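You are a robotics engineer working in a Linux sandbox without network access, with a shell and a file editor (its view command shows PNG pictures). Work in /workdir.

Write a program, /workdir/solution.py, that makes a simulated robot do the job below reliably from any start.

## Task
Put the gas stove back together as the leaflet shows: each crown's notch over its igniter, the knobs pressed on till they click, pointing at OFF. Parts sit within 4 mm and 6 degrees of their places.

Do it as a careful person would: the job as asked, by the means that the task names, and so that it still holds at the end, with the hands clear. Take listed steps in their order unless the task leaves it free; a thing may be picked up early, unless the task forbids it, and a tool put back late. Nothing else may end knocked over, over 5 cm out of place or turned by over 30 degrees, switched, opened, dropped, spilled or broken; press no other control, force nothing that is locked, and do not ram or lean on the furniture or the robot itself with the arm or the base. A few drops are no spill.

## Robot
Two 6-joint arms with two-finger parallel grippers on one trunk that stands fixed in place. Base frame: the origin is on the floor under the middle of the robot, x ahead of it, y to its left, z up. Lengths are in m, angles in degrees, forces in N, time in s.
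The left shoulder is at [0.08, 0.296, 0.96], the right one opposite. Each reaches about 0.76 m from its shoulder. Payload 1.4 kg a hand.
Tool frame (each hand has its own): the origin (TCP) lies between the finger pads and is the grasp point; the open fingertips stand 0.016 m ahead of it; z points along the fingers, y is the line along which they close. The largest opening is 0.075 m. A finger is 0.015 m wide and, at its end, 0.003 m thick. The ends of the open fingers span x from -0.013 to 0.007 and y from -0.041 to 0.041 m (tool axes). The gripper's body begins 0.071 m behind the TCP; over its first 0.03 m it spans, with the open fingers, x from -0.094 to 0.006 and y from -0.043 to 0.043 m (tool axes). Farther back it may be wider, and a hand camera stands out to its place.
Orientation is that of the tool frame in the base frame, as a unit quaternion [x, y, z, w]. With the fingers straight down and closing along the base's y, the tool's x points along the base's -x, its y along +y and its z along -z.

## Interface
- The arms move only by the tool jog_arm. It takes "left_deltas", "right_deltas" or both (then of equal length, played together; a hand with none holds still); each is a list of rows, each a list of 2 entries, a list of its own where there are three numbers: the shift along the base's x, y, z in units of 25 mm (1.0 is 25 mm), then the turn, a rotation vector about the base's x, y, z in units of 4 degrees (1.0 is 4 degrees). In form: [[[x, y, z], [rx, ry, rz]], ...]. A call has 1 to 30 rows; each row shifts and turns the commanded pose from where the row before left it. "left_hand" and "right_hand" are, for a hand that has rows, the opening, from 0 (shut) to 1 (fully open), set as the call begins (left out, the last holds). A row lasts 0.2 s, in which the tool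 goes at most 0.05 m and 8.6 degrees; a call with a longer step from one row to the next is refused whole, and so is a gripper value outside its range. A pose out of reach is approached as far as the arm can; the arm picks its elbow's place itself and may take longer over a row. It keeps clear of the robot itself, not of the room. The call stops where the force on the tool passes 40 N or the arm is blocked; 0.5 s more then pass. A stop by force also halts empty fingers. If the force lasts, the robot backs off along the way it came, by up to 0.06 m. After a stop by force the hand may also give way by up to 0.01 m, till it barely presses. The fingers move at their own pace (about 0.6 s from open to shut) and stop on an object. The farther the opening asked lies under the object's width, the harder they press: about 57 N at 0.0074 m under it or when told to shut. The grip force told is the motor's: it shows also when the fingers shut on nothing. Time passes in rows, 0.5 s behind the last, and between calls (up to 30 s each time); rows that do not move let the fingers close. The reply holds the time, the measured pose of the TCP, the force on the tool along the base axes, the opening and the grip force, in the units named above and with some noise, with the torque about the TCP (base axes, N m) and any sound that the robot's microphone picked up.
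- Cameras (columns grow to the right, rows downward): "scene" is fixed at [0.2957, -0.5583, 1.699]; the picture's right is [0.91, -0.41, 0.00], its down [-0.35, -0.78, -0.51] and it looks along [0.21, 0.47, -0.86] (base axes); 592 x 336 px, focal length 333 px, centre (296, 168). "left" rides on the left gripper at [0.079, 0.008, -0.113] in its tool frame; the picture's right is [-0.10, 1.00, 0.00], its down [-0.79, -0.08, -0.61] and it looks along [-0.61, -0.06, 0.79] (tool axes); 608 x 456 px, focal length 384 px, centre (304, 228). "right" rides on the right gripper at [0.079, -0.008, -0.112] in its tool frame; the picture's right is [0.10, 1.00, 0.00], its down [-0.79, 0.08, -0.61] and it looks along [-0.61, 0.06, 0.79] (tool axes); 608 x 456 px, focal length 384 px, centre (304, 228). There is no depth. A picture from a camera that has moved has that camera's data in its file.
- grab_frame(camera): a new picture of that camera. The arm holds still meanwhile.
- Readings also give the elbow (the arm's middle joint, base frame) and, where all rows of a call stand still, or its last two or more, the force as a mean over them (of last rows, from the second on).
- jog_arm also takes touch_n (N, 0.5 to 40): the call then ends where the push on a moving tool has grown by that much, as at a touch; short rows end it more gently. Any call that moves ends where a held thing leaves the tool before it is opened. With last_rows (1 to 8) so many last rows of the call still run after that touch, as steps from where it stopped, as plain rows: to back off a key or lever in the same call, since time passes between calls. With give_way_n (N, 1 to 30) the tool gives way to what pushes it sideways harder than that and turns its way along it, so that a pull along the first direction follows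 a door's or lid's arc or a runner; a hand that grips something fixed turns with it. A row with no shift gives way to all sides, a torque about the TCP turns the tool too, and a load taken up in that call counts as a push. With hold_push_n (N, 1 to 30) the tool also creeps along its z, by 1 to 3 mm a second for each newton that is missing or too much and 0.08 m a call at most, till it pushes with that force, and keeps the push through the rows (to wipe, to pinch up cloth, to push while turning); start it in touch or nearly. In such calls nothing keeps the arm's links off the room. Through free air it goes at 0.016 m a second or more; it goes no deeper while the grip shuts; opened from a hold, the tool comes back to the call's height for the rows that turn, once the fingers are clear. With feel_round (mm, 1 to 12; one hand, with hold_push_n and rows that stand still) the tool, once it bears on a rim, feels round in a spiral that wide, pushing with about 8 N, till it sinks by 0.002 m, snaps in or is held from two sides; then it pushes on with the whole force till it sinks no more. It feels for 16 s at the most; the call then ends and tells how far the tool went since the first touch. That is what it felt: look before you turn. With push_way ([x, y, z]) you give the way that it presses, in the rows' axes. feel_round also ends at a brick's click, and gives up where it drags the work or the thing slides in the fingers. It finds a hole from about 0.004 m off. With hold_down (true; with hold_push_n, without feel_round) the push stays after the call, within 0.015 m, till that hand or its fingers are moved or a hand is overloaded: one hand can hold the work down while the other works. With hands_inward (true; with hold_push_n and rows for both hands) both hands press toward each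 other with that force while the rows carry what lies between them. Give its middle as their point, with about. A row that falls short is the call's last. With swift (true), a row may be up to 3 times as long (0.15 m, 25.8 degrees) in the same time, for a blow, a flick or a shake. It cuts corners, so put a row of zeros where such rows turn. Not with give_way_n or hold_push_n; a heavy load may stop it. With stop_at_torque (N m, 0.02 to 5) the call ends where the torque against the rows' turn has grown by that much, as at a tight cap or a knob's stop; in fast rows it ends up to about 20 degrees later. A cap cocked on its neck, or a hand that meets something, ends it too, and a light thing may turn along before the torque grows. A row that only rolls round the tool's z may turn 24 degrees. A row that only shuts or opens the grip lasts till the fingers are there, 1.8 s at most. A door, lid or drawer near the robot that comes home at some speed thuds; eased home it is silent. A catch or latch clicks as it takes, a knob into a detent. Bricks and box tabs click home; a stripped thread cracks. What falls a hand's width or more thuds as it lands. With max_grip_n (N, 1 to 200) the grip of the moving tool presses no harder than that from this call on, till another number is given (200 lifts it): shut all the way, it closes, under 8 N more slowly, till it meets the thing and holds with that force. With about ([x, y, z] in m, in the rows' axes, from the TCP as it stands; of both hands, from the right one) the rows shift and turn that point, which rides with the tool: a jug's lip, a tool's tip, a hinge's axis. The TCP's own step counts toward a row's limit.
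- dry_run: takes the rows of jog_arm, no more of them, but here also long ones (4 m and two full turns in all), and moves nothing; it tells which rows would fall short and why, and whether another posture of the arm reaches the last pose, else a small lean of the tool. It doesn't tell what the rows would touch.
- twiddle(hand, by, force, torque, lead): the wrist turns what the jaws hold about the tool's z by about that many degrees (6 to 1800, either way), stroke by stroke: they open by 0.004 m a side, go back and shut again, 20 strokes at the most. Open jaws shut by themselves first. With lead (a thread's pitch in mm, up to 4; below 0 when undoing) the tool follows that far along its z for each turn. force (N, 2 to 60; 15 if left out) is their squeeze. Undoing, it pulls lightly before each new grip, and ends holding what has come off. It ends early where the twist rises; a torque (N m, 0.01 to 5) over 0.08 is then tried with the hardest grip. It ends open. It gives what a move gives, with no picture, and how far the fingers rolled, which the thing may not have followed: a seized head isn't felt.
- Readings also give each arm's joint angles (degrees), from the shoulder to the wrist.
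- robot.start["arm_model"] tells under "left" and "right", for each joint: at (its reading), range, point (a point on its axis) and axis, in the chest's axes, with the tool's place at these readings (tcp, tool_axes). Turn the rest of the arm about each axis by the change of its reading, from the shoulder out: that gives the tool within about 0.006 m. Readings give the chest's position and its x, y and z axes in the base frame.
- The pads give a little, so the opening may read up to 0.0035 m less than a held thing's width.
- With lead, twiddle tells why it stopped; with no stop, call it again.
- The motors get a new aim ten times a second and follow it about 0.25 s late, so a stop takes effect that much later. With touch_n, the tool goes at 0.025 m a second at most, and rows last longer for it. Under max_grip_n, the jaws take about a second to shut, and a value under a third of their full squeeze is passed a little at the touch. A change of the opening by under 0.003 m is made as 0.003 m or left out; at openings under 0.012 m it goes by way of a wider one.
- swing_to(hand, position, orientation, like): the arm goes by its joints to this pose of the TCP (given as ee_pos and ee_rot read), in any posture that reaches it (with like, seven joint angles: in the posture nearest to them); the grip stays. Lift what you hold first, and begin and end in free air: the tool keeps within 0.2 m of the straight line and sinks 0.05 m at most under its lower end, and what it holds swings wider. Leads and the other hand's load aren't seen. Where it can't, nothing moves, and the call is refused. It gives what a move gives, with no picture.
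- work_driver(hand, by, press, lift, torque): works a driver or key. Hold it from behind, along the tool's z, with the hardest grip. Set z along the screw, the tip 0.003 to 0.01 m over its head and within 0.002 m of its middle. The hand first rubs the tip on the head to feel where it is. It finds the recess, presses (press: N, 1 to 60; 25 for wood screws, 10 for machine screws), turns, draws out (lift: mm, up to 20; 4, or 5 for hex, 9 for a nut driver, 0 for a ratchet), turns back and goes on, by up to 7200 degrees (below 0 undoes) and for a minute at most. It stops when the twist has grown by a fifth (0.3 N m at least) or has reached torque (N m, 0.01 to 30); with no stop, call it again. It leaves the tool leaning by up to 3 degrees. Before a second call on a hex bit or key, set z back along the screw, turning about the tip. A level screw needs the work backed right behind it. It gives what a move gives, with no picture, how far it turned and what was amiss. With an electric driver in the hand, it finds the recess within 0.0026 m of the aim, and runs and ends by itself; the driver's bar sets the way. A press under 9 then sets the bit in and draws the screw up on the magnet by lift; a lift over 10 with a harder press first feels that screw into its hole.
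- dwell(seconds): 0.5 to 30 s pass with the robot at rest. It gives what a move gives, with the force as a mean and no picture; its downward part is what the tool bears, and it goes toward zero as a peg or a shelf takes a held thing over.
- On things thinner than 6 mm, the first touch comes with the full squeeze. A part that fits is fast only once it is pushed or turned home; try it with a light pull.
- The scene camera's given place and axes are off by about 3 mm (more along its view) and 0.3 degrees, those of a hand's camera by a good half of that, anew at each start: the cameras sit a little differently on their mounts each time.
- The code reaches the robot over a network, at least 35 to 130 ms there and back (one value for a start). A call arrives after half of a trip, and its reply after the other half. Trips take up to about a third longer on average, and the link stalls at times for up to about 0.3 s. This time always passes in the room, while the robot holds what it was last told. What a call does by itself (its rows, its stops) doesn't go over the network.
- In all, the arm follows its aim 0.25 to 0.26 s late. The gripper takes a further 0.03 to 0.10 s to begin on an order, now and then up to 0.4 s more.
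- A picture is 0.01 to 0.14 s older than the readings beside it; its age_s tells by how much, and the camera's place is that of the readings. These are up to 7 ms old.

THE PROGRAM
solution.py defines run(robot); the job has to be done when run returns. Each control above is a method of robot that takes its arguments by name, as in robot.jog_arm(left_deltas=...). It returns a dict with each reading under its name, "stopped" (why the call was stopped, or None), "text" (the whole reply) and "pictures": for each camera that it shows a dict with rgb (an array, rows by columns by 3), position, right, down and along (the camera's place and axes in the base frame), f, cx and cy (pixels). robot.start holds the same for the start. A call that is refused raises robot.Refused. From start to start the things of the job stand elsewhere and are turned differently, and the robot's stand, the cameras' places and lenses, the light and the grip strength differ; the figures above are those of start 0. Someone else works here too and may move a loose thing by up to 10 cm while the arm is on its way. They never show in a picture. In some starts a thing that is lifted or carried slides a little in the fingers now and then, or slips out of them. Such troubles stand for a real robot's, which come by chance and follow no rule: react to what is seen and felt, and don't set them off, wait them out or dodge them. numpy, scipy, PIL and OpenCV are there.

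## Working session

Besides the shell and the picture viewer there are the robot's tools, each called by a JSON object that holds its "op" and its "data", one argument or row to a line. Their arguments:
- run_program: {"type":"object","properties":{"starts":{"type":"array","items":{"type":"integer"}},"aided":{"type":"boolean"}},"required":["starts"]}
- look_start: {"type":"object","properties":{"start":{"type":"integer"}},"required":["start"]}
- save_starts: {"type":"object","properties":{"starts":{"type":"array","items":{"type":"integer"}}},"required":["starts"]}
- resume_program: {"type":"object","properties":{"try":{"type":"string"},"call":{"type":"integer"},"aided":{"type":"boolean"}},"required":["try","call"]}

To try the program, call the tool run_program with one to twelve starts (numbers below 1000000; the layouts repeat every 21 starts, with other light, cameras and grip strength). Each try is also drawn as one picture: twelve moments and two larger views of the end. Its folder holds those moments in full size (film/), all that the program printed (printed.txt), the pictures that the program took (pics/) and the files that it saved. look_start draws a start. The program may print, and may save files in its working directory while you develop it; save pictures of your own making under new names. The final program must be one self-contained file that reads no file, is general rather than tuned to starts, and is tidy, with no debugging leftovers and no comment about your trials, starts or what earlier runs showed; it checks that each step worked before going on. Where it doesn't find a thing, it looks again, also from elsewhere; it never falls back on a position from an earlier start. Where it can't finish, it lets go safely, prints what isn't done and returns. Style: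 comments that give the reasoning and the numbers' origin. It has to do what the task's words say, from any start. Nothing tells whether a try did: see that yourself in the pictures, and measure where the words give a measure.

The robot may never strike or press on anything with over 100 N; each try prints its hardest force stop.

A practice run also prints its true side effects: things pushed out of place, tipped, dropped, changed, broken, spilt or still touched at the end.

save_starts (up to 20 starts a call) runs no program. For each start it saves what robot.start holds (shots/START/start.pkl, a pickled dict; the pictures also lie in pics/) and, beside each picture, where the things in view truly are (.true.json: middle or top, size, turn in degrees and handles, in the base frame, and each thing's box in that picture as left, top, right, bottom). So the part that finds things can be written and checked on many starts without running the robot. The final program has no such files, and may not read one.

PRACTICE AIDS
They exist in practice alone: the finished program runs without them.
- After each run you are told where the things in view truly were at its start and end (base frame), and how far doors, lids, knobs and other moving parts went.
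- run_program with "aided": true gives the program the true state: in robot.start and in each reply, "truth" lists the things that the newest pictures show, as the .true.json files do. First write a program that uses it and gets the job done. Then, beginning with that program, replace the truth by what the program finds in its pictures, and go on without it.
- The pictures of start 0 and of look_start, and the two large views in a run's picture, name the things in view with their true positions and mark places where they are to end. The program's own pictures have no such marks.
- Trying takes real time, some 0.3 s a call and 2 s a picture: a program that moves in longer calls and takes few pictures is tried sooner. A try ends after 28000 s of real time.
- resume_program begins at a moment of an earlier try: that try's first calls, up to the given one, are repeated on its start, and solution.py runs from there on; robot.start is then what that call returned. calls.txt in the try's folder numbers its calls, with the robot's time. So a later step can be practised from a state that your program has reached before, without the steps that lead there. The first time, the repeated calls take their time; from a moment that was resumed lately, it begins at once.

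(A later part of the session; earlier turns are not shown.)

```bash
cd /workdir; cat src/a_head.py src/b_shapes.py
```

```text
"""Puts a three-burner gas stove together: crowns, caps, pan supports, knobs.

The arms are soft and stand some degrees off what they read, while the seats have 1 to 2 mm of
play. So all poses come from the hand cameras, by laying models of the things on the pictures'
edges. The stove first serves to calibrate both arms. Then each part is found, gripped, aimed by
pictures that show it together with the stove, lowered in, and looked at once it is let go.
"""
from collections import namedtuple
from itertools import product

import cv2
import numpy as np
from numpy.linalg import inv, norm
from scipy.ndimage import gaussian_filter1d
from scipy.optimize import least_squares
from scipy.spatial.transform import Rotation

MM = 0.001
X, Y, Z = 0, 1, 2


class GiveUp(Exception):
    """A step that cannot be done; the text says which."""


class Upset(Exception):
    """A move that went otherwise than planned, after which the step is begun anew."""


# ---------------------------------------------------------------- poses (4 x 4)

def shift(x=0.0, y=0.0, z=0.0):
    """A pure shift; arrays give a stack of poses."""
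    t = np.stack(np.broadcast_arrays(x, y, z), -1)
    T = np.tile(np.eye(4), t.shape[:-1] + (1, 1))
    T[..., :3, 3] = t
    return T


def turn(axis, degrees):
    """A pure turn about X, Y or Z; an array gives a stack of poses."""
    a = np.radians(degrees)
    T = np.tile(np.eye(4), np.shape(a) + (1, 1))
    i, j = (axis + 1) % 3, (axis + 2) % 3
    T[..., i, i] = T[..., j, j] = np.cos(a)
    T[..., j, i], T[..., i, j] = np.sin(a), -np.sin(a)
    return T


def pose(rotation, position):
    T = np.eye(4)
    T[:3, :3], T[:3, 3] = rotation.as_matrix(), position
    return T


def from_twist(v):
    """The pose of a shift (m) and a rotation vector (rad)."""
    return pose(Rotation.from_rotvec(v[3:]), v[:3])


def to_twist(T):
    return np.concatenate([T[..., :3, 3], Rotation.from_matrix(T[..., :3, :3]).as_rotvec()], -1)


def adjoint(T):
    """Carries a twist from the axes of T into the axes that T is given in."""
    R = T[:3, :3]
    return np.block([[R, np.cross(T[:3, 3], R.T).T], [np.zeros((3, 3)), R]])


def spread(mm, degrees):
    """Standard deviations of a twist, from mm and degrees (one figure or three each)."""
    return np.r_[np.ones(3) * mm * MM, np.radians(np.ones(3) * degrees)]


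def apply(T, points):
    return np.asarray(points) @ T[:3, :3].T + T[:3, 3]


def unit(v):
    return v / (norm(v, axis=-1, keepdims=True) + 1e-12)


def wrap(degrees, period=360):
    return (degrees + period / 2) % period - period / 2


def yaw_of(T):
    return np.degrees(np.arctan2(T[1, 0] - T[0, 1], T[0, 0] + T[1, 1]))


def tilt_of(T):
    return np.degrees(np.arccos(np.clip(T[2, 2], -1, 1)))


def level(x, y, z, yaw):
    return shift(x, y, z) @ turn(Z, yaw)


def upright(T, height):
    return level(*T[:2, 3], height, yaw_of(T))


# ---------------------------------------------------------------- shapes
#
# A solid is a box (x0, x1, y0, y1, z0, z1) or an upright cylinder (x, y, r, z0, z1).
# An edge sample is a row: point (3), tangent (3), contrast. Contrast +1 says that it is
# brighter to the right of the tangent as the camera sees it, -1 darker, 0 just different.

def solids(*in_mm):
    return [np.array(s, float) * MM for s in in_mm]


def corners(s):
    """Points whose hull is the solid."""
    if len(s) == 5:
        return np.vstack([ring(*s[:3], z, 16, 0)[:, :3] for z in s[3:]])
    return np.array([(x, y, z) for x in s[:2] for y in s[2:4] for z in s[4:]])


def line(a, b, count, contrast, trim=0.1):
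    a, b = np.array(a, float), np.array(b, float)
    along = np.linspace(trim, 1 - trim, count + 2)[1:-1, None]
    return np.c_[a + (b - a) * along, np.tile(unit(b - a), (count, 1)), np.full(count, contrast)]


def ring(x, y, r, z, count, contrast):
    a = (np.arange(count) + 0.5) * 2 * np.pi / count
    c, s = np.cos(a), np.sin(a)
    return np.c_[x + r * c, y + r * s, np.full(count, z), -s, c, 0 * a, np.full(count, contrast)]


def rectangle(x0, x1, y0, y1):
    """Its sides as pairs of corners, anticlockwise."""
    points = np.array([(x0, y0), (x1, y0), (x1, y1), (x0, y1)])
    return list(zip(points, np.roll(points, -1, 0)))


def rightward(edges, eye):
    """Unit vectors square to the line of sight, to the right of each tangent."""
    return unit(np.cross(edges[:, :3] - eye, edges[:, 3:6]))


def hidden(points, eye, bodies, margin=0.0):
    """Which of the points have one of the solids between them and the eye."""
    ray = eye - points
    ray = np.where(np.abs(ray) < 1e-9, 1e-9, ray)
    result = np.zeros(len(points), bool)
    for s in bodies:
        if len(s) == 5:
            off = points[:, :2] - s[:2]
            a, b = (ray[:, :2] ** 2).sum(1), (off * ray[:, :2]).sum(1)
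            half = np.sqrt(np.maximum(b * b - a * ((off ** 2).sum(1) - (s[2] + margin) ** 2), 0))
            first = np.c_[(-b - half) / a, (s[3] - margin - points[:, 2]) / ray[:, 2]]
            last = np.c_[(-b + half) / a, (s[4] + margin - points[:, 2]) / ray[:, 2]]
        else:
            first, last = (s[0::2] - margin - points) / ray, (s[1::2] + margin - points) / ray
        enter, leave = np.minimum(first, last).max(1), np.maximum(first, last).min(1)
        result |= np.minimum(leave, 1) > np.maximum(enter, 0) + 1e-6
    return result


def contour(s, eye, step):
    """The outline of one solid as seen from the eye, with the outside to the right."""
    if len(s) == 5:
        x, y, r, z0, z1 = s
        rim = ring(x, y, r, z1, max(12, int(2 * np.pi * r / step)), 1)
        near = ((eye[:2] - rim[:, :2]) * (rim[:, :2] - s[:2])).sum(1) > 0
        rim[:, 2] = np.where(near, z0 if eye[2] > z0 else z1, z1 if eye[2] > z1 else z0)
        pieces, middle = [rim], np.array([x, y, (z0 + z1) / 2])
        toward = eye[:2] - s[:2]
        if norm(toward) > 1.2 * r:
            for side in (1, -1):
                a = np.arctan2(toward[1], toward[0]) + side * np.arccos(r / norm(toward))
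                foot = s[:2] + r * np.array([np.cos(a), np.sin(a)])
                pieces.append(line((*foot, z0), (*foot, z1), int(1.5 * (z1 - z0) / step), 1))
    else:
        limits = s.reshape(3, 2)
        pieces, middle = [], limits.mean(1)
        facing = np.c_[eye < limits[:, 0], eye > limits[:, 1]]
        for k, m, n in np.ndindex(3, 2, 2):
            i, j = (k + 1) % 3, (k + 2) % 3
            if facing[i, m] != facing[j, n]:
                ends = np.empty((2, 3))
                ends[:, k], ends[:, i], ends[:, j] = limits[k], limits[i, m], limits[j, n]
                pieces.append(line(*ends, max(1, int(np.ptp(limits[k]) / step)), 1, 0.03))
    edges = np.vstack(pieces)
    edges[((edges[:, :3] - middle) * rightward(edges, eye)).sum(1) < 0, 3:6] *= -1
    return edges


def silhouette(bodies, eye, step, rounding=0.0, contrast=1):
    """The outline of the solids together, their edges rounded by that radius."""
    cores = [s + rounding * np.array((0, 0, -1, 1, -1) if len(s) == 5 else (1, -1) * 3) for s in bodies]
    edges = np.vstack([contour(s, eye, step) for s in cores])
    out = rightward(edges, eye)
    edges[:, :3] += rounding * out
    edges[:, 6] = contrast
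    # Keep a sample only where the background shows 1.5 mm beside it.
    return edges[~hidden(2 * (edges[:, :3] + 1.5 * MM * out) - eye, eye, bodies)]


# The parts' sizes are measured from close-ups. Every origin lies under the part's middle.
#   bodies    the solids it is made of
#   rims      circles (radius, height) that give it away in a picture
#   mark      points on its top that show which way it is turned, and points on both sides of them
#   period    the turn after which it looks the same (the planner's step, if it is round)
#   seat      y and z of its origin on the stove, entry: how far above that it can first touch
#   ways      headings of the hand (about the part's z, from its x) from which it can be gripped
#   tip       where the fingertips go: how far short of its middle, and how high
#   width     what lies between the fingers then
#   weight    in newtons, from how far it makes the arm sag
#   aslant    the tilt at which it may lie after a fall
#   hole      the radius of the hole in its underside

class Crown:
    """A brass disc on a stub that goes into the burner's cup; its notch lies toward -y."""
    period, height = 360, 22 * MM
    stub, under, bore, chamfer, notch, notch_depth = 9 * MM, 12.1 * MM, 10.7 * MM, 1.0 * MM, 4.1 * MM, 7.3 * MM
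    seat, entry, tip, hole = (35 * MM, -3.2 * MM), 12 * MM, (0, 7 * MM), 6.5 * MM
    # Not with a pad on the notch.
    ways = [way for way in range(0, 360, 10) if abs(wrap(way, 180)) > 25]

    def __init__(self, size, diameter):
        self.name, self.radius, self.width = size + " crown", diameter / 2 * MM, diameter * MM
        self.weight = 2.1 * (diameter / 58) ** 2
        self.aslant = np.degrees(np.arctan2(self.under, self.radius - self.stub))  # on its stub and its rim
        self.rims = [(self.radius, self.height), (self.bore, self.height)]
        self.mark = np.array([[(x + dx, depth * MM - self.radius - x * x / self.width, self.height)
                               for dx in (-MM, MM) for depth in (2.5, 4, 5.5)] for x in (0, -7 * MM, 7 * MM)])

    @property
    def bodies(self):
        return [np.array((0, 0, self.radius, self.under, self.height)), np.array((0, 0, self.stub, 0, self.under))]

    def edges(self, eye):
        r, top, w, c = self.radius, self.height, self.notch, self.chamfer
        # Brass may be brighter or darker than what lies behind it, so any contrast will do.
        rim = ring(0, 0, r, top, 48, 0)
        rim = rim[((eye[:2] - rim[:, :2]) * rim[:, :2]).sum(1) > 0]
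        outer = np.vstack([silhouette(self.bodies, eye, 3 * MM, contrast=0), rim])
        outer = outer[(np.abs(outer[:, X]) > w + MM) | (outer[:, Y] > 0) | (outer[:, Z] < self.under - MM)]
        # The dark of the bore ends at the chamfer's foot, or at its brim where that hides the foot.
        foot, brim = ring(0, 0, self.bore, top - c, 20, 1), ring(0, 0, self.bore + c, top, 20, 1)
        sight = eye - foot[:, :3]
        covered = norm(foot[:, :2] + sight[:, :2] * c / sight[:, Z:], axis=1) > self.bore + c
        mouth, back = -np.sqrt(r * r - w * w), self.notch_depth - r
        notch = [line((-w, back, top), (w, back, top), 3, 0)]
        notch += [line((x, mouth, top), (x, back, top), 3, 0) for x in (-w, w)]
        notch += [line((x, mouth, top), (x, mouth, self.under), 4, 0) for x in (-w, w) if eye[Y] < -0.6 * norm(eye)]
        return np.vstack([outer, np.where(covered[:, None], brim, foot)] + notch)


class Cap:
    """A glossy black disc, rounded above, on a stub that goes into the crown's bore."""
    period, height, mark, aslant = 10, 12 * MM, None, 18
    stub, under, rounding = 8.5 * MM, 5.8 * MM, 1.7 * MM
    seat, entry, tip = (35 * MM, 13 * MM), 6 * MM, (0, 6.3 * MM)
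    ways = list(range(0, 360, 10))

    def __init__(self, size, diameter):
        self.name, self.radius, self.width = size + " cap", diameter / 2 * MM, diameter * MM
        self.weight = 1.5 * (diameter / 57) ** 2
        self.rims = [(self.radius, 10 * MM)]

    @property
    def bodies(self):
        return [np.array((0, 0, self.radius, self.under, self.height)), np.array((0, 0, self.stub, 0, self.under))]

    def edges(self, eye):
        # Glare can make its top the brighter side of an edge.
        lower = silhouette(self.bodies, eye, 3 * MM)
        upper = silhouette(self.bodies[:1], eye, 3 * MM, self.rounding, contrast=0)
        return np.vstack([lower[lower[:, Z] < 9.5 * MM], upper[upper[:, Z] > 9.5 * MM]])


class Support:
    """A square frame that lies in the burner's well, with four posts and four prongs."""
    name, period, radius, height, mark, rims = "pan support", 90, 79 * MM, 43.3 * MM, None, None
    outer, inner, frame, bar, under, reach = 55.8 * MM, 50.4 * MM, 8.3 * MM, 2.9 * MM, 33.1 * MM, 18.2 * MM
    seat, entry, tip, width = (35 * MM, -4.9 * MM), 4.9 * MM, (30 * MM, 33 * MM), 6 * MM
    weight, aslant = 2.6, 14
    ways = [0, 90, 180, 270]  # by the nearest prong

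    @property
    def bodies(self):
        a, b, w = self.inner, self.outer, self.bar
        one = [(-b, b, a, b, 0, self.frame), (-w, w, a, b, 0, self.height),
               (-w, w, self.reach, b, self.under, self.height)]
        two = one + [(x0, x1, -y1, -y0, z0, z1) for x0, x1, y0, y1, z0, z1 in one]
        return list(np.array(two + [(y0, y1, x0, x1, z0, z1) for x0, x1, y0, y1, z0, z1 in two]))

    def edges(self, eye):
        return silhouette(self.bodies, eye, 7 * MM)


class Knob:
    """A black skirt with a ridge; the white pointer on the ridge lies toward +y."""
    name, period, radius, height = "knob", 360, 18 * MM, 22 * MM
    skirt, half, length, rounding = 6 * MM, 6.2 * MM, 16.3 * MM, 1.8 * MM
    pointer, pointer_from, pointer_to, pointer_z = 1.45 * MM, 0.6 * MM, 14.3 * MM, 22.4 * MM
    rims = [(radius, 3 * MM)]
    mark = np.array([[(x, y, 22) for y in (4, 6, 8, 10, 12)] for x in (0, -3.6, 3.6)]) * MM
    seat, entry, tip, width = (-75.7 * MM, 3.3 * MM), 10.7 * MM, (0, 9.5 * MM), 12.5 * MM
    weight, aslant, hole = 0.2, 22, 3.4 * MM
    ways = [90, 270]  # by the ridge

    @property
    def bodies(self):
        return [np.array((0, 0, self.radius, 0, self.skirt)),
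                np.array((-self.half, self.half, -self.length, self.length, self.skirt, self.height))]

    def edges(self, eye):
        skirt, ridge = self.bodies
        pointer = [line((*a, self.pointer_z), (*b, self.pointer_z), 1 + int(norm(b - a) / (2.5 * MM)), -1)
                   for a, b in rectangle(-self.pointer, self.pointer, self.pointer_from, self.pointer_to)]
        lower, upper = contour(skirt, eye, 2.5 * MM), silhouette([ridge], eye, 2.5 * MM, self.rounding)
        rim = ring(0, 0, self.radius, self.skirt, 32, 0)
        rim = rim[((eye[:2] - rim[:, :2]) * rim[:, :2]).sum(1) > 0.3 * self.radius * norm(eye[:2])]
        outline = np.vstack([lower[~hidden(lower[:, :3], eye, [ridge], MM)], rim,
                             upper[~hidden(2 * upper[:, :3] - eye, eye, [skirt], MM)]])
        outline[outline[:, Z] > self.skirt / 2, 6] = 0  # glossy like the caps
        return np.vstack([outline] + pointer)


class Overturned:
    """A part that has fallen on its back or its side; the origin lies under the middle of its disc.

    It is taken across that disc, tipped back about the fingers' line and let topple upright.
    """
    period = 360

    def __init__(self, kind, tilt, spin=0):
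        self.proper, self.name, self.weight = kind, kind.name, kind.weight
        turned = turn(Y, -tilt) @ turn(Z, spin) @ shift(z=-kind.bodies[0][3:].mean())
        points = apply(turned, hull_of(kind))
        middle = -points[:, Z].min()
        self.own_pose = shift(z=middle) @ turned
        self.radius, self.height = norm(points[:, :2], axis=1).max(), np.ptp(points[:, Z])
        self.bodies = [np.array((0, 0, self.radius, 0, self.height))]
        self.width, self.tip = 2 * kind.radius, (0, max(2.2 * MM, middle - 5 * MM))
        self.mark = apply(self.own_pose, kind.mark - [0, 0, kind.height - kind.under]) if kind in CROWNS else None
        # On its side it has to be tipped the right way round, which is from the first of these headings.
        self.on_side = tilt < 180
        self.ways = [0, 180] if self.on_side else Crown.ways
        # A disc on edge topples upright from under 80 degrees, a knob from under 69. Tipped by
        # 110 degrees from the flattest grip, the hand's body hangs 55 mm lower than the part's middle.
        tipping, height = (80, 25 * MM) if self.on_side else (110, 68 * MM)
        self.tipped = shift(z=height) @ turn(Y, tipping) @ shift(z=-middle)

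    def edges(self, eye):
        kind, eye = self.proper, apply(inv(self.own_pose), eye)
        edges = silhouette(kind.bodies, eye, 3 * MM, 0 if kind in CROWNS else 1.2 * MM, contrast=0)
        if kind not in CAPS:  # black on black shows too little
            x, y, r, z = kind.bodies[0][:4]
            rims = np.vstack([ring(x, y, r, z, 40, 0), ring(0, 0, kind.hole, 0, 16, 0)])
            edges = np.vstack([edges, rims[~hidden(rims[:, :3] - [0, 0, 0.2 * MM], eye, kind.bodies)]])
        # Samples that crowd on a rim seen edge on would let any straight line pass for the part.
        seen = np.cross(edges[:, :3], unit(eye))
        edges = edges[~np.tril(norm(seen[:, None] - seen, axis=2) < 1.6 * MM, -1).any(1)]
        return np.c_[apply(self.own_pose, edges[:, :3]), edges[:, 3:6] @ self.own_pose[:3, :3].T, edges[:, 6]]


def hull_of(kind):
    return np.vstack([corners(s) for s in kind.bodies])


def proper(kind):
    return kind.proper if isinstance(kind, Overturned) else kind


def overturned(kind):
    return [shape for shape in OVERTURNED if shape.proper is kind]


# The leaflet puts the burners large, small, medium from the left.
CROWNS = [Crown("large", 58), Crown("small", 44), Crown("medium", 51)]
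CAPS = [Cap("large", 57.3), Cap("small", 43.3), Cap("medium", 50.3)]
SUPPORT, KNOB = Support(), Knob()
KINDS = CROWNS + CAPS + [SUPPORT, KNOB]
# A knob comes to rest on its skirt's rim and the end or the side of its ridge, or on the ridge alone.
OVERTURNED = [Overturned(kind, 180) for kind in CROWNS + CAPS + [KNOB]]
OVERTURNED += [Overturned(KNOB, 95, 90), Overturned(KNOB, 126)]


class Stove:
    """The bare stove; the origin is in the middle of its deck, x to the right, y to the back."""
    columns = np.array([-135, 0, 135]) * MM
    burner_y = 35 * MM
    well, well_depth = 57.75 * MM, 4.9 * MM
    half_width, half_depth, skirt, height = 209.8 * MM, 110 * MM, 48.7 * MM, 57 * MM
    body = solids((-210, 210, -110, 111, -57, 0))
    cups = solids(*[(x, 35, 14.2, -4.9, 8.7) for x in columns / MM])
    igniters = solids(*[(x, 35 - ahead, 2, -4.9, 16) for x, ahead in zip(columns / MM, (25.7, 19.3, 22.2))])
    collars = solids(*[(x, -75.7, 8.7, 0, 3.25) for x in columns / MM])
    spindles = solids(*[(x, -75.7, 3.2, 3.25, 14) for x in columns / MM])
    # OFF, MAX and MIN round each spindle: middle of the ink (x, y, z) and half size of a window.
    words = np.array([(x + dx, -75.7 + dy, 0.7, a, b) for x in columns / MM for dx, dy, a, b in
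                      ((-0.9, 32.45, 14, 7), (-33.85, 0, 11, 6), (-0.4, -25.9, 10, 6))]) * MM

    def brims(self, column, eye):
        """The strips of deck that hide, from this eye, the foot of what lies in a well."""
        x, y, a, b = self.columns[column], self.burner_y, self.well, self.well + 8 * MM
        strips = [((x - b, x - a, y - b, y + b), eye[X] < x - a), ((x + a, x + b, y - b, y + b), eye[X] > x + a),
                  ((x - b, x + b, y - b, y - a), eye[Y] < y - a)]
        return [np.array((*strip, -self.well_depth, 0)) for strip, between in strips if between]

    def edges(self, eye):
        flat = []
        for x in self.columns:
            for a, b in rectangle(x - self.well, x + self.well, self.burner_y - self.well, self.burner_y + self.well):
                # A wall that faces the eye is as white as the deck: the contrast lies at its foot.
                facing = (eye[:2] - a) @ [a[1] - b[1], b[0] - a[0]] > 0
                flat.append(line((*a, 0), (*b, 0), 10 if facing else 16, 1, 0.05))
                if facing:
                    flat.append(line((*a, -self.well_depth), (*b, -self.well_depth), 10, 1, 0.05))
        for a, b in rectangle(-self.half_width, self.half_width, -self.half_depth, self.half_depth + 0.9 * MM):
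            facing = (eye[:2] - a) @ [b[1] - a[1], a[0] - b[0]] > 0
            z = -self.skirt if facing else 0
            flat.append(line((*a, z), (*b, z), int(norm(b - a) / (13 * MM)), -1, 0.03))
        flat = np.vstack(flat)
        flat = flat[~hidden(flat[:, :3], eye, self.cups, 2 * MM)]
        edges = np.vstack([flat] + [contour(s, eye, 3 * MM) for s in self.cups + self.collars])
        return edges[~hidden(edges[:, :3], eye, self.igniters + self.spindles, 1.5 * MM)]


STOVE = Stove()


class Fingers:
    """The fingertips' outline as the hand's own camera sees it (tool axes)."""
    # Ends of the straight stretches, y counted from the pad: pad's back, pad's end, outside twice.
    STRETCHES = np.array([[(-33.7, 0, -25), (-9.8, 0, 10)], [(-4, 0, 14.3), (5, 0, 14.4)],
                          [(7, 3.1, 10), (7, 7.4, -14)], [(7, 11.75, -24), (7, 19.3, -42)]]) * MM

    def __init__(self, gap):
        self.gap = gap

    def edges(self, eye):
        out = []
        for side in (1, -1):
            place = lambda points: (points + np.array([0, self.gap / 2, 0])) * [1, side, 1]
            edges = np.vstack([line(*place(ends), int(norm(ends[1] - ends[0]) / (2.5 * MM)), 1, 0)
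                               for ends in self.STRETCHES])
            inside = place(np.array([-3, 1, -3]) * MM)
            edges[((edges[:, :3] - inside) * rightward(edges, eye)).sum(1) < 0, 3:6] *= -1
            out.append(edges)
        return np.vstack(out)
```

```bash
cd /workdir; cat src/c_vision.py
```

```text
# ---------------------------------------------------------------- pictures

# What the hand hides of its own camera's picture: corners of a finger (tool axes, y from its
# pad) and of the rack that drives it.
FINGER = np.array([(7, 2.6, 14.4), (7, 7.8, -16), (7, 26.5, -59), (7, 27, -68), (-40, 25, -70),
                   (-60, 0, -63), (-6.8, 0, 14.4), (7, 0, 14.4)]) * MM
RACK = np.array([(5, -35, -66), (5, 26, -66), (5, 26, -85), (5, -35, -85)]) * MM


def camera_pose(picture):
    axes = np.array([picture["right"], picture["down"], picture["along"]]).T
    return pose(Rotation.from_matrix(axes), picture["position"])


def sample(image, pixels):
    pixels = pixels.astype(np.float32)
    return cv2.remap(image, pixels[..., 0], pixels[..., 1], cv2.INTER_LINEAR, borderMode=cv2.BORDER_REPLICATE)


def correlate(image, kernel):
    return cv2.filter2D(np.float32(image), -1, np.float32(kernel), borderType=cv2.BORDER_CONSTANT)


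class View:
    """A hand camera's picture with a mask of what is not to be trusted in it."""

    def __init__(self, picture, arm):
        self.rgb = picture["rgb"].astype(np.float32)
        self.gray = self.rgb @ np.float32([0.2, 0.5, 0.3])
        self.focal, self.centre = picture["f"], np.array([picture["cx"], picture["cy"]]) - 0.5
        self.arm, self.gap = arm, arm.gap
        self.reading = camera_pose(picture) @ inv(arm.given_mount)
        self.unmask()

    @property
    def camera(self):
        return self.arm.true(self.reading) @ self.arm.mount

    def unmask(self, fingers_too=False):
        """Leaves only the picture's border and the hand masked."""
        self.mask = np.pad(np.zeros(np.array(self.gray.shape) - 6, np.uint8), 3, constant_values=1)
        self.mask[-50:] = 1  # the gripper's body
        if not fingers_too:
            hand, near = inv(self.arm.mount), np.sign(self.arm.mount[Y, 3])
            for outline, side in ((FINGER, 1), (FINGER, -1), (RACK, near)):
                self.cover(apply(hand, (outline + [0, self.gap / 2, 0]) * [1, side, 1]), 4, convex=False)

    def project(self, points):
        return self.focal * points[..., :2] / np.maximum(points[..., 2:], MM) + self.centre

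    def clear(self, pixels):
        at = np.clip(pixels.round(), 0, np.array(self.mask.shape[::-1]) - 1).astype(int)
        return self.mask[at[..., 1], at[..., 0]] == 0

    def cover(self, points, margin, convex=True):
        """Masks the polygon of these points (camera axes) and a margin in pixels."""
        if points[:, Z].min() > 10 * MM:
            polygon = self.project(points).round().astype(np.int32)
            polygon = cv2.convexHull(polygon) if convex else polygon
            cv2.fillPoly(self.mask, [polygon], 1)
            cv2.polylines(self.mask, [polygon], True, 1, 2 * margin)

    def cover_solids(self, bodies, T, margin=5):
        """Masks solids whose pose in the camera's axes is T."""
        for s in bodies:
            self.cover(apply(T, corners(s)), margin)

    def cover_parts(self, parts, margin=5):
        for part in parts:
            self.cover_solids(part.kind.bodies, inv(self.camera) @ part.T, margin)

    def trace(self, T, edges):
        """The pixels of the edge samples of a model at pose T, and their normals."""
        points = apply(T, edges[:, :3])
        pixels = self.project(points)
        along = unit(self.project(points + 0.1 * MM * edges[:, 3:6] @ T[:3, :3].T) - pixels)
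        return pixels, np.c_[-along[:, 1], along[:, 0]]

    def seek(self, pixels, normals, contrast, reach):
        """How far along each normal the nearest strong edge lies, and its relative contrast."""
        steps = np.arange(-reach - 6, reach + 6.01, 0.5)
        spots = pixels[:, None] + normals[:, None] * steps[:, None]
        aside = (normals[:, ::-1] * [1, -1])[:, None]
        profile = sum(sample(self.rgb, spots + k * aside) for k in (-1.2, 0, 1.2)) / 3
        slope = 2 * gaussian_filter1d(profile, 1.6, axis=1, order=1)

        def rate(slope):
            # Colour is more blurred than brightness, so it counts only where the contrast is unknown.
            return np.where(contrast[:, None] == 0, norm(slope, axis=2) / np.sqrt(3),
                            slope @ [0.2, 0.5, 0.3] * contrast[:, None])

        # Shadows, glare and wood grain are soft: only what is sharper than 3 pixels tells of an edge.
        score, soft = rate(slope), rate(gaussian_filter1d(slope, 6, axis=1))
        relative = (score - np.maximum(soft, 0)) / (gaussian_filter1d(profile.mean(2), 3, axis=1) + 25)
        peak = (score[:, 1:-1] > score[:, :-2]) & (score[:, 1:-1] >= score[:, 2:])
        peak &= (np.abs(steps[1:-1]) <= reach) & self.clear(spots[:, 1:-1])
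        merit = np.where(peak, relative[:, 1:-1] * np.exp(-0.5 * (steps[1:-1] / (0.8 * reach)) ** 2), 0)
        rows, best = np.arange(len(pixels)), merit.argmax(1) + 1
        a, b, c = (score[rows, best + k] for k in (-1, 0, 1))
        offset = steps[best] + np.clip(0.25 * (a - c) / np.minimum(a - 2 * b + c, -1e-6), -0.5, 0.5)
        return offset, np.where(merit.max(1) > 0, relative[rows, best], 0)

    def brassiness(self, T, kind):
        """How yellow a disc at T looks: brass gives 0.13 or more, black and grey under 0.08.

        Glare may bleach its top, but hardly its wall, which reads about 0.1 higher.
        """
        if kind in OVERTURNED:
            T, kind = T @ kind.own_pose, kind.proper
        top, wall = (ring(0, 0, share * kind.radius, z, 32, 0)[:, :3]
                     for share, z in ((0.75, kind.height), (1, kind.under + 2 * MM)))
        wall = wall[wall[:, :2] @ unit(inv(T)[:2, 3]) > kind.radius / 2]
        values = []
        for points, extra in ((top, 0), (wall, 0.1)):
            pixels = self.project(apply(T, points))
            colours = sample(self.rgb, pixels[None])[0][self.clear(pixels)] if len(pixels) else []
            if len(colours) > 3:
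                values.append(np.median((colours[:, 0] - colours[:, 2]) / (colours.sum(1) + 30)) - extra)
        return max(values, default=0.08)

    def shows_stub(self, T):
        """Whether the cap at T lies upside down, which its outline does not tell.

        From the hand's own slant, a stub's wall is 0.35 or more darker than the stub's end and the
        face round it (in log brightness); on a smooth top the same places differ by 0.1 at the most.
        """
        arc = ring(0, 0, 1, 0, 48, 0)[:, :3]
        arc = arc[arc[:, :2] @ unit(inv(T)[:2, 3]) > 0.64]

        def light(circles, dz):
            points = np.vstack([arc * r + [0, 0, z + dz] for r, z in circles]) * MM + [0, 0, Cap.height]
            return np.log(sample(self.gray, self.project(apply(T, points))[None]) + 10).mean()

        wall, end, face = [(8.5, 1), (8.5, 2.5), (8.5, 4)], [(2, 5.8), (5, 5.8)], [(12, 0), (15, 0)]
        return any(min(light(end, dz), light(face, dz)) - light(wall, dz) > 0.2 for dz in (-1.5, 0, 1.5))

    def find_words(self, T):
        """The printed words that are in plain view, as (point on the stove, pixel) pairs."""
        eye = inv(T)[:3, 3]
        for word in STOVE.words[~hidden(STOVE.words[:, :3], eye, STOVE.spindles, 8 * MM)]:
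            distance = norm(eye - word[:3])
            if distance > 0.28 or eye[Z] < 0.33 * distance:
                continue
            xs, ys = np.meshgrid(np.linspace(-1, 1, 57) * word[3], np.linspace(-1, 1, 29) * word[4])
            window = np.stack([xs, ys, 0 * xs], -1) + word[:3]
            pixels = self.project(apply(T, window))
            if not self.clear(pixels).all():
                continue
            patch = sample(self.gray, pixels)
            paper = cv2.morphologyEx(cv2.GaussianBlur(patch, (0, 0), 1.5), cv2.MORPH_CLOSE, np.ones((21, 21)))
            ink = 1 - patch / (paper + 1)
            darkest = np.percentile(ink, 95)
            if darkest > 0.08:
                weight = np.clip(ink - 0.15 * darkest, 0, None)[..., None]
                yield word[:3], self.project(apply(T, (window * weight).sum((0, 1)) / weight.sum()))


class Fit:
    """A model laid on a picture's edges, starting from the pose T (camera axes).

    sigma says how far the pose may be off along and about the model's own axes. Results:
    T, info (what the picture alone tells of the pose), seen (samples in view) and share
    (the part of them that lies within a pixel of an edge).
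    """
    FAINT = 0.014  # relative contrast under which a slope is grain or shading

    def __init__(self, view, model, T, sigma, reaches=(8, 4, 2.5, 2), start=None, axes=np.eye(4)):
        self.T, self.share, self.seen, self.in_view = T if start is None else start, 0.0, 0, 0.0
        stiffness = adjoint(axes).T @ np.diag(sigma ** -2.0) @ adjoint(axes)
        for reach in reaches:
            edges = model.edges(inv(self.T)[:3, 3])
            pixels, normals = view.trace(self.T, edges)
            usable = view.clear(pixels)
            if usable.sum() < 8:
                return
            edges, pixels, normals = edges[usable], pixels[usable], normals[usable]
            offset, strength = view.seek(pixels, normals, edges[:, 6], reach)
            points, targets = edges[:, :3], pixels + normals * offset[:, None]
            trust = np.clip(strength / self.FAINT - 1, 0, 1)
            if model is STOVE and reach <= 4:
                # A word fixes a point both ways, as well as four edge samples do.
                for point, pixel in view.find_words(self.T):
                    points, targets = np.vstack([points, point, point]), np.vstack([targets, pixel, pixel])
                    normals, trust = np.vstack([normals, np.eye(2)]), np.r_[trust, 4, 4]
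            for step in range(5):
                seen = apply(self.T, points)
                miss = ((targets - view.project(seen)) * normals).sum(1)
                gain = np.c_[normals, -(normals * seen[:, :2]).sum(1) / seen[:, Z]] * view.focal / seen[:, Z:]
                gain = gain @ self.T[:3, :3]
                jacobian = np.c_[gain, np.cross(points, gain)]
                weight = trust / (1 + (miss / max(0.6, 0.5 * reach * 0.7 ** step)) ** 2) ** 2
                self.info = jacobian.T @ (jacobian * weight[:, None])
                pull = jacobian.T @ (weight * miss) + stiffness @ to_twist(inv(self.T) @ T)
                self.T = self.T @ from_twist(np.linalg.solve(self.info + stiffness, pull))
        self.share = np.mean((np.abs(miss) < 1) & (trust > 0.3))
        self.seen, self.in_view = len(points), usable.mean()
        # A crown has the outline of its cap, and a burner's cup much that of a crown.
        if proper(model) in CROWNS and view.brassiness(self.T, model) < 0.05:
            self.share = 0.0
        if proper(model) in CAPS and view.brassiness(self.T, model) > 0.11:
            self.share = 0.0


class Slider:
    """Finds the small turn of the camera that best lays a model on the picture."""

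    def __init__(self, view, reach):
        self.view, self.reach = view, reach
        smooth = cv2.GaussianBlur(np.log(view.gray + 25), (0, 0), 2.5)
        slopes = np.array([cv2.Sobel(smooth, -1, 1, 0), cv2.Sobel(smooth, -1, 0, 1)]) / 8 * (view.mask == 0)
        self.slopes = np.pad(slopes / (norm(slopes, axis=0) + 0.015), ((0, 0), (2 * reach,) * 2, (2 * reach,) * 2))

    def best(self, model, T, rolls=(0,)):
        view, reach = self.view, self.reach
        edges, tried = model.edges(inv(T)[:3, 3]), []
        for roll in rolls:
            rolled = turn(Z, roll) @ T
            pixels, normals = view.trace(rolled, edges)
            near = (np.abs(pixels - view.centre) < view.centre + reach - 1).all(1)
            score = np.zeros((reach + 1, reach + 1), np.float32)
            for (u, v), n, contrast in zip((pixels[near] + reach).round().astype(int),
                                           np.float32(normals[near]), edges[near, 6]):
                patch = self.slopes[:, v:v + 2 * reach + 1:2, u:u + 2 * reach + 1:2]
                match = patch[0] * n[0] + patch[1] * n[1]
                score += (np.maximum(match, 0) if contrast > 0 else np.minimum(match, 0) if contrast else match) ** 2
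            down, right = 2 * np.array(np.unravel_index(score.argmax(), score.shape)) - reach
            # Away from the picture's middle a turn shifts things some 10 % farther.
            tried.append((score.max(), from_twist(np.r_[0, 0, 0, -down, right, 0] * 0.9 / view.focal) @ rolled))
        return max(tried, key=lambda entry: entry[0])


def find_mark(view, kind, T):
    """The turn about its z at which the mark of a part at T stands out most, and by how much."""
    turns = np.arange(0, 360, 2)
    points = np.einsum("tij,knj->tkni", (T @ turn(Z, turns))[:, :3, :3], kind.mark) + T[:3, 3]
    pixels = view.project(points).reshape(len(turns), -1, 2)
    colour = np.log(sample(view.rgb, pixels) + 25).reshape(points.shape)
    score = norm(colour[:, 1:] - colour[:, :1], axis=-1).mean(2).min(1) * view.clear(pixels).all(1)
    score = gaussian_filter1d(score, 1.5, mode="wrap")
    best = turns[score.argmax()]
    return best, score.max() - score[np.abs(wrap(turns - best)) > 30].max()


def fit_standing(view, kind, T, doubt=4):
    """Fits a part that stands upright near T (base frame, doubt in mm), whichever way it is turned."""
    sigma = spread((doubt, doubt, 2), (0.4, 0.4, 8))
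    T = inv(view.camera) @ T
    scale = view.focal * MM / max(T[Z, 3], 0.05)  # pixels for a millimetre
    fit, clarity = Fit(view, kind, T, sigma, (max(4, doubt * scale), 4, 2.5)), 0
    if fit.share > 0.3:
        degrees = 0
        if kind.mark is not None:
            degrees, clarity = find_mark(view, kind, fit.T)
        start = fit.T @ turn(Z, degrees)
        fit = Fit(view, kind, T @ turn(Z, yaw_of(inv(T) @ start)), sigma, (4, 2.5, 2), start)
    fit.clarity = clarity
    return fit


def rests_of(kind):
    """Poses in which a part may lie on a level top, close enough together for a fit to start from."""
    if kind in OVERTURNED:
        return turn(Z, np.arange(0, 360, 15 if kind.proper is KNOB else 360))
    # An igniter or a brim under one side gives about a third of the full tilt.
    tilts = [np.eye(4)] + [turn(Z, way) @ turn(Y, tilt) @ turn(Z, -way)
                           for tilt, step in ((kind.aslant, 30), (kind.aslant / 3, 60)) for way in range(0, 360, step)]
    yaws = np.arange(0, kind.period, kind.period / 8) if kind in (SUPPORT, KNOB) else [0]
    return [shift(z=-apply(tilt, hull_of(kind))[:, Z].min()) @ tilt @ turn(Z, yaw) for tilt in tilts for yaw in yaws]


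def fit_fallen(view, kind, stove, places, guesses):
    """Fits a part that lies at one of the guesses, or at rest within some 5 cm of one of the places."""
    slider, back, sigma = Slider(view, 80), inv(view.camera), spread(8, 10)
    eye = inv(back @ stove)

    def possible(T):
        """Seen edge on, a part would match the stove's own edges, but lie in it or behind it."""
        return not hidden(apply(eye @ T, [(0, 0, kind.height)]), eye[:3, 3], STOVE.body, -6 * MM)[0]

    def resting(T):
        """Whether it lies on the table or the stove; an overturned part's outline matches much else in mid-air."""
        on_stove = (np.abs(T[:2, 3]) < np.array([STOVE.half_width, STOVE.half_depth]) - 10 * MM).all()
        above = T[Z, 3] + (STOVE.well_depth if on_stove else STOVE.height)
        if kind in OVERTURNED:
            return tilt_of(T) < 12 and -12 * MM < above < (17 * MM if on_stove else 7 * MM)
        return above > -8 * MM and T[Z, 3] < 55 * MM

    tried = [slider.best(kind, back @ place @ rest) for rest in rests_of(kind) for place in places]
    tried.sort(key=lambda entry: (not possible(entry[1]), -entry[0]))
    fits = []
    for T in [T for _, T in tried[:16]] + [back @ guess for guess in guesses]:
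        fit, clarity = Fit(view, kind, T, sigma, (12, 8, 5, 3)), 0
        if kind in OVERTURNED:  # it lies level, which settles what its outline leaves open
            T = view.camera @ fit.T
            fit = Fit(view, kind, back @ upright(T, T[Z, 3]), spread(8, (2, 2, 15)), (10, 8, 5, 3))
        if kind.mark is not None:
            degrees, clarity = find_mark(view, kind, fit.T)
            fit.T = fit.T @ turn(Z, degrees)
        fits.append(Fit(view, kind, fit.T, sigma, (5, 3, 2.5, 2)))
        fits[-1].kind, fits[-1].clarity = kind, clarity
        fits[-1].share *= possible(fits[-1].T) and resting(eye @ fits[-1].T)
    return max(fits, key=lambda fit: fit.share * min(1, fit.in_view / 0.6))


def fit_any_way_up(view, kind, stove, places, earlier):
    """Like fit_fallen, with earlier sightings for guesses, and overturned if that fits clearly better."""
    best = fit_fallen(view, kind, stove, places, [part.T for part in earlier if part.kind is kind])
    if best.share > 0.6:  # it has been found, and only its way up is in question
        places = [level(*(view.camera @ best.T)[:2, 3], place[Z, 3], 0) for place in places[:2]]
    least = max(0.62, best.share + 0.04)
    for shape in [] if kind in CAPS else overturned(kind):  # a cap's way up shows only from close by
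        fit = fit_fallen(view, shape, stove, places, [part.T for part in earlier if part.kind is shape])
        if fit.share * min(1, fit.in_view / 0.6) > least:
            best, least = fit, fit.share
    return best


class Overhead:
    """The picture redrawn from above on level planes, to search for parts standing at one height."""
    CELL, CELLS = 1.5 * MM, 480

    def __init__(self, view, floor):
        self.view, self.floor, self.camera, self.fields = view, floor, view.camera, {}
        ahead = unit(self.camera[:2, Z] + self.camera[:2, Y])
        self.origin = self.camera[:2, 3] + 0.22 * ahead - self.CELL * self.CELLS / 2

    def field(self, height):
        """Each cell's edge as a complex number: twice its direction, of size up to 1; and where it is seen."""
        if height not in self.fields:
            xs, ys = np.meshgrid(*(self.origin[:, None] + self.CELL * np.arange(self.CELLS)))
            points = apply(inv(self.camera), np.stack([xs, ys, np.full_like(xs, self.floor + height)], -1))
            pixels = self.view.project(points)
            # Farther off than 2.2 times the camera's height the view is too flat to tell anything.
            seen = self.view.clear(pixels) & (norm(points, axis=-1) < 2.2 * (self.camera[Z, 3] - self.floor))
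            smooth = cv2.GaussianBlur(np.log(sample(self.view.rgb, pixels) + 25), (0, 0), 0.8)
            slope = (cv2.Sobel(smooth, -1, 1, 0) + 1j * cv2.Sobel(smooth, -1, 0, 1)) / 8
            edge = (slope ** 2).mean(2) / ((np.abs(slope) ** 2).mean(2) + 0.03 ** 2) * seen
            self.fields[height] = edge, seen.astype(np.float32)
        return self.fields[height]

    def match(self, edges):
        """How well level edge samples fit at each cell, from -1 to 1."""
        total = weight = 0
        for height in np.unique(edges[:, Z]):
            own, (edge, seen) = edges[edges[:, Z] == height], self.field(height)
            size = int(np.abs(own[:, :2]).max() / self.CELL) + 2
            kernel = np.zeros((2 * size + 1,) * 2, np.complex64)
            columns, rows = (own[:, :2] / self.CELL).round().astype(int).T + size
            np.add.at(kernel, (rows, columns), -(own[:, 3] + 1j * own[:, 4]) ** 2)
            total = total + correlate(edge.real, kernel.real) + correlate(edge.imag, kernel.imag)
            weight = weight + correlate(seen, np.abs(kernel))
        return total / np.maximum(weight, 0.75 * len(edges))

    def candidates(self, kind, count=4):
        """Poses (base frame) at which the outline of this kind of part shows best."""
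        if kind.rims:
            yaws, shapes = [0], [np.vstack([ring(0, 0, r, z, int(4000 * r), 0) for r, z in kind.rims])]
        else:
            yaws = np.arange(0, kind.period, 5)
            sides = np.vstack([line((*a, kind.frame / 2), (*b, kind.frame / 2), 50, 0, 0)
                               for half in (kind.inner - MM, kind.outer + MM)
                               for a, b in rectangle(-half, half, -half, half)])
            shapes = [np.c_[apply(turn(Z, yaw), sides[:, :3]), apply(turn(Z, yaw), sides[:, 3:6])] for yaw in yaws]
        scores = np.array([self.match(shape) for shape in shapes])
        best = scores.max(0)
        rows, columns = np.nonzero((best == cv2.dilate(best, np.ones((21, 21)))) & (best > 0.3))
        order = np.argsort(-best[rows, columns])[:count]
        return [level(*(self.origin + self.CELL * np.array([c, r])), self.floor, yaws[scores[:, r, c].argmax()])
                for r, c in zip(rows[order], columns[order])]
```

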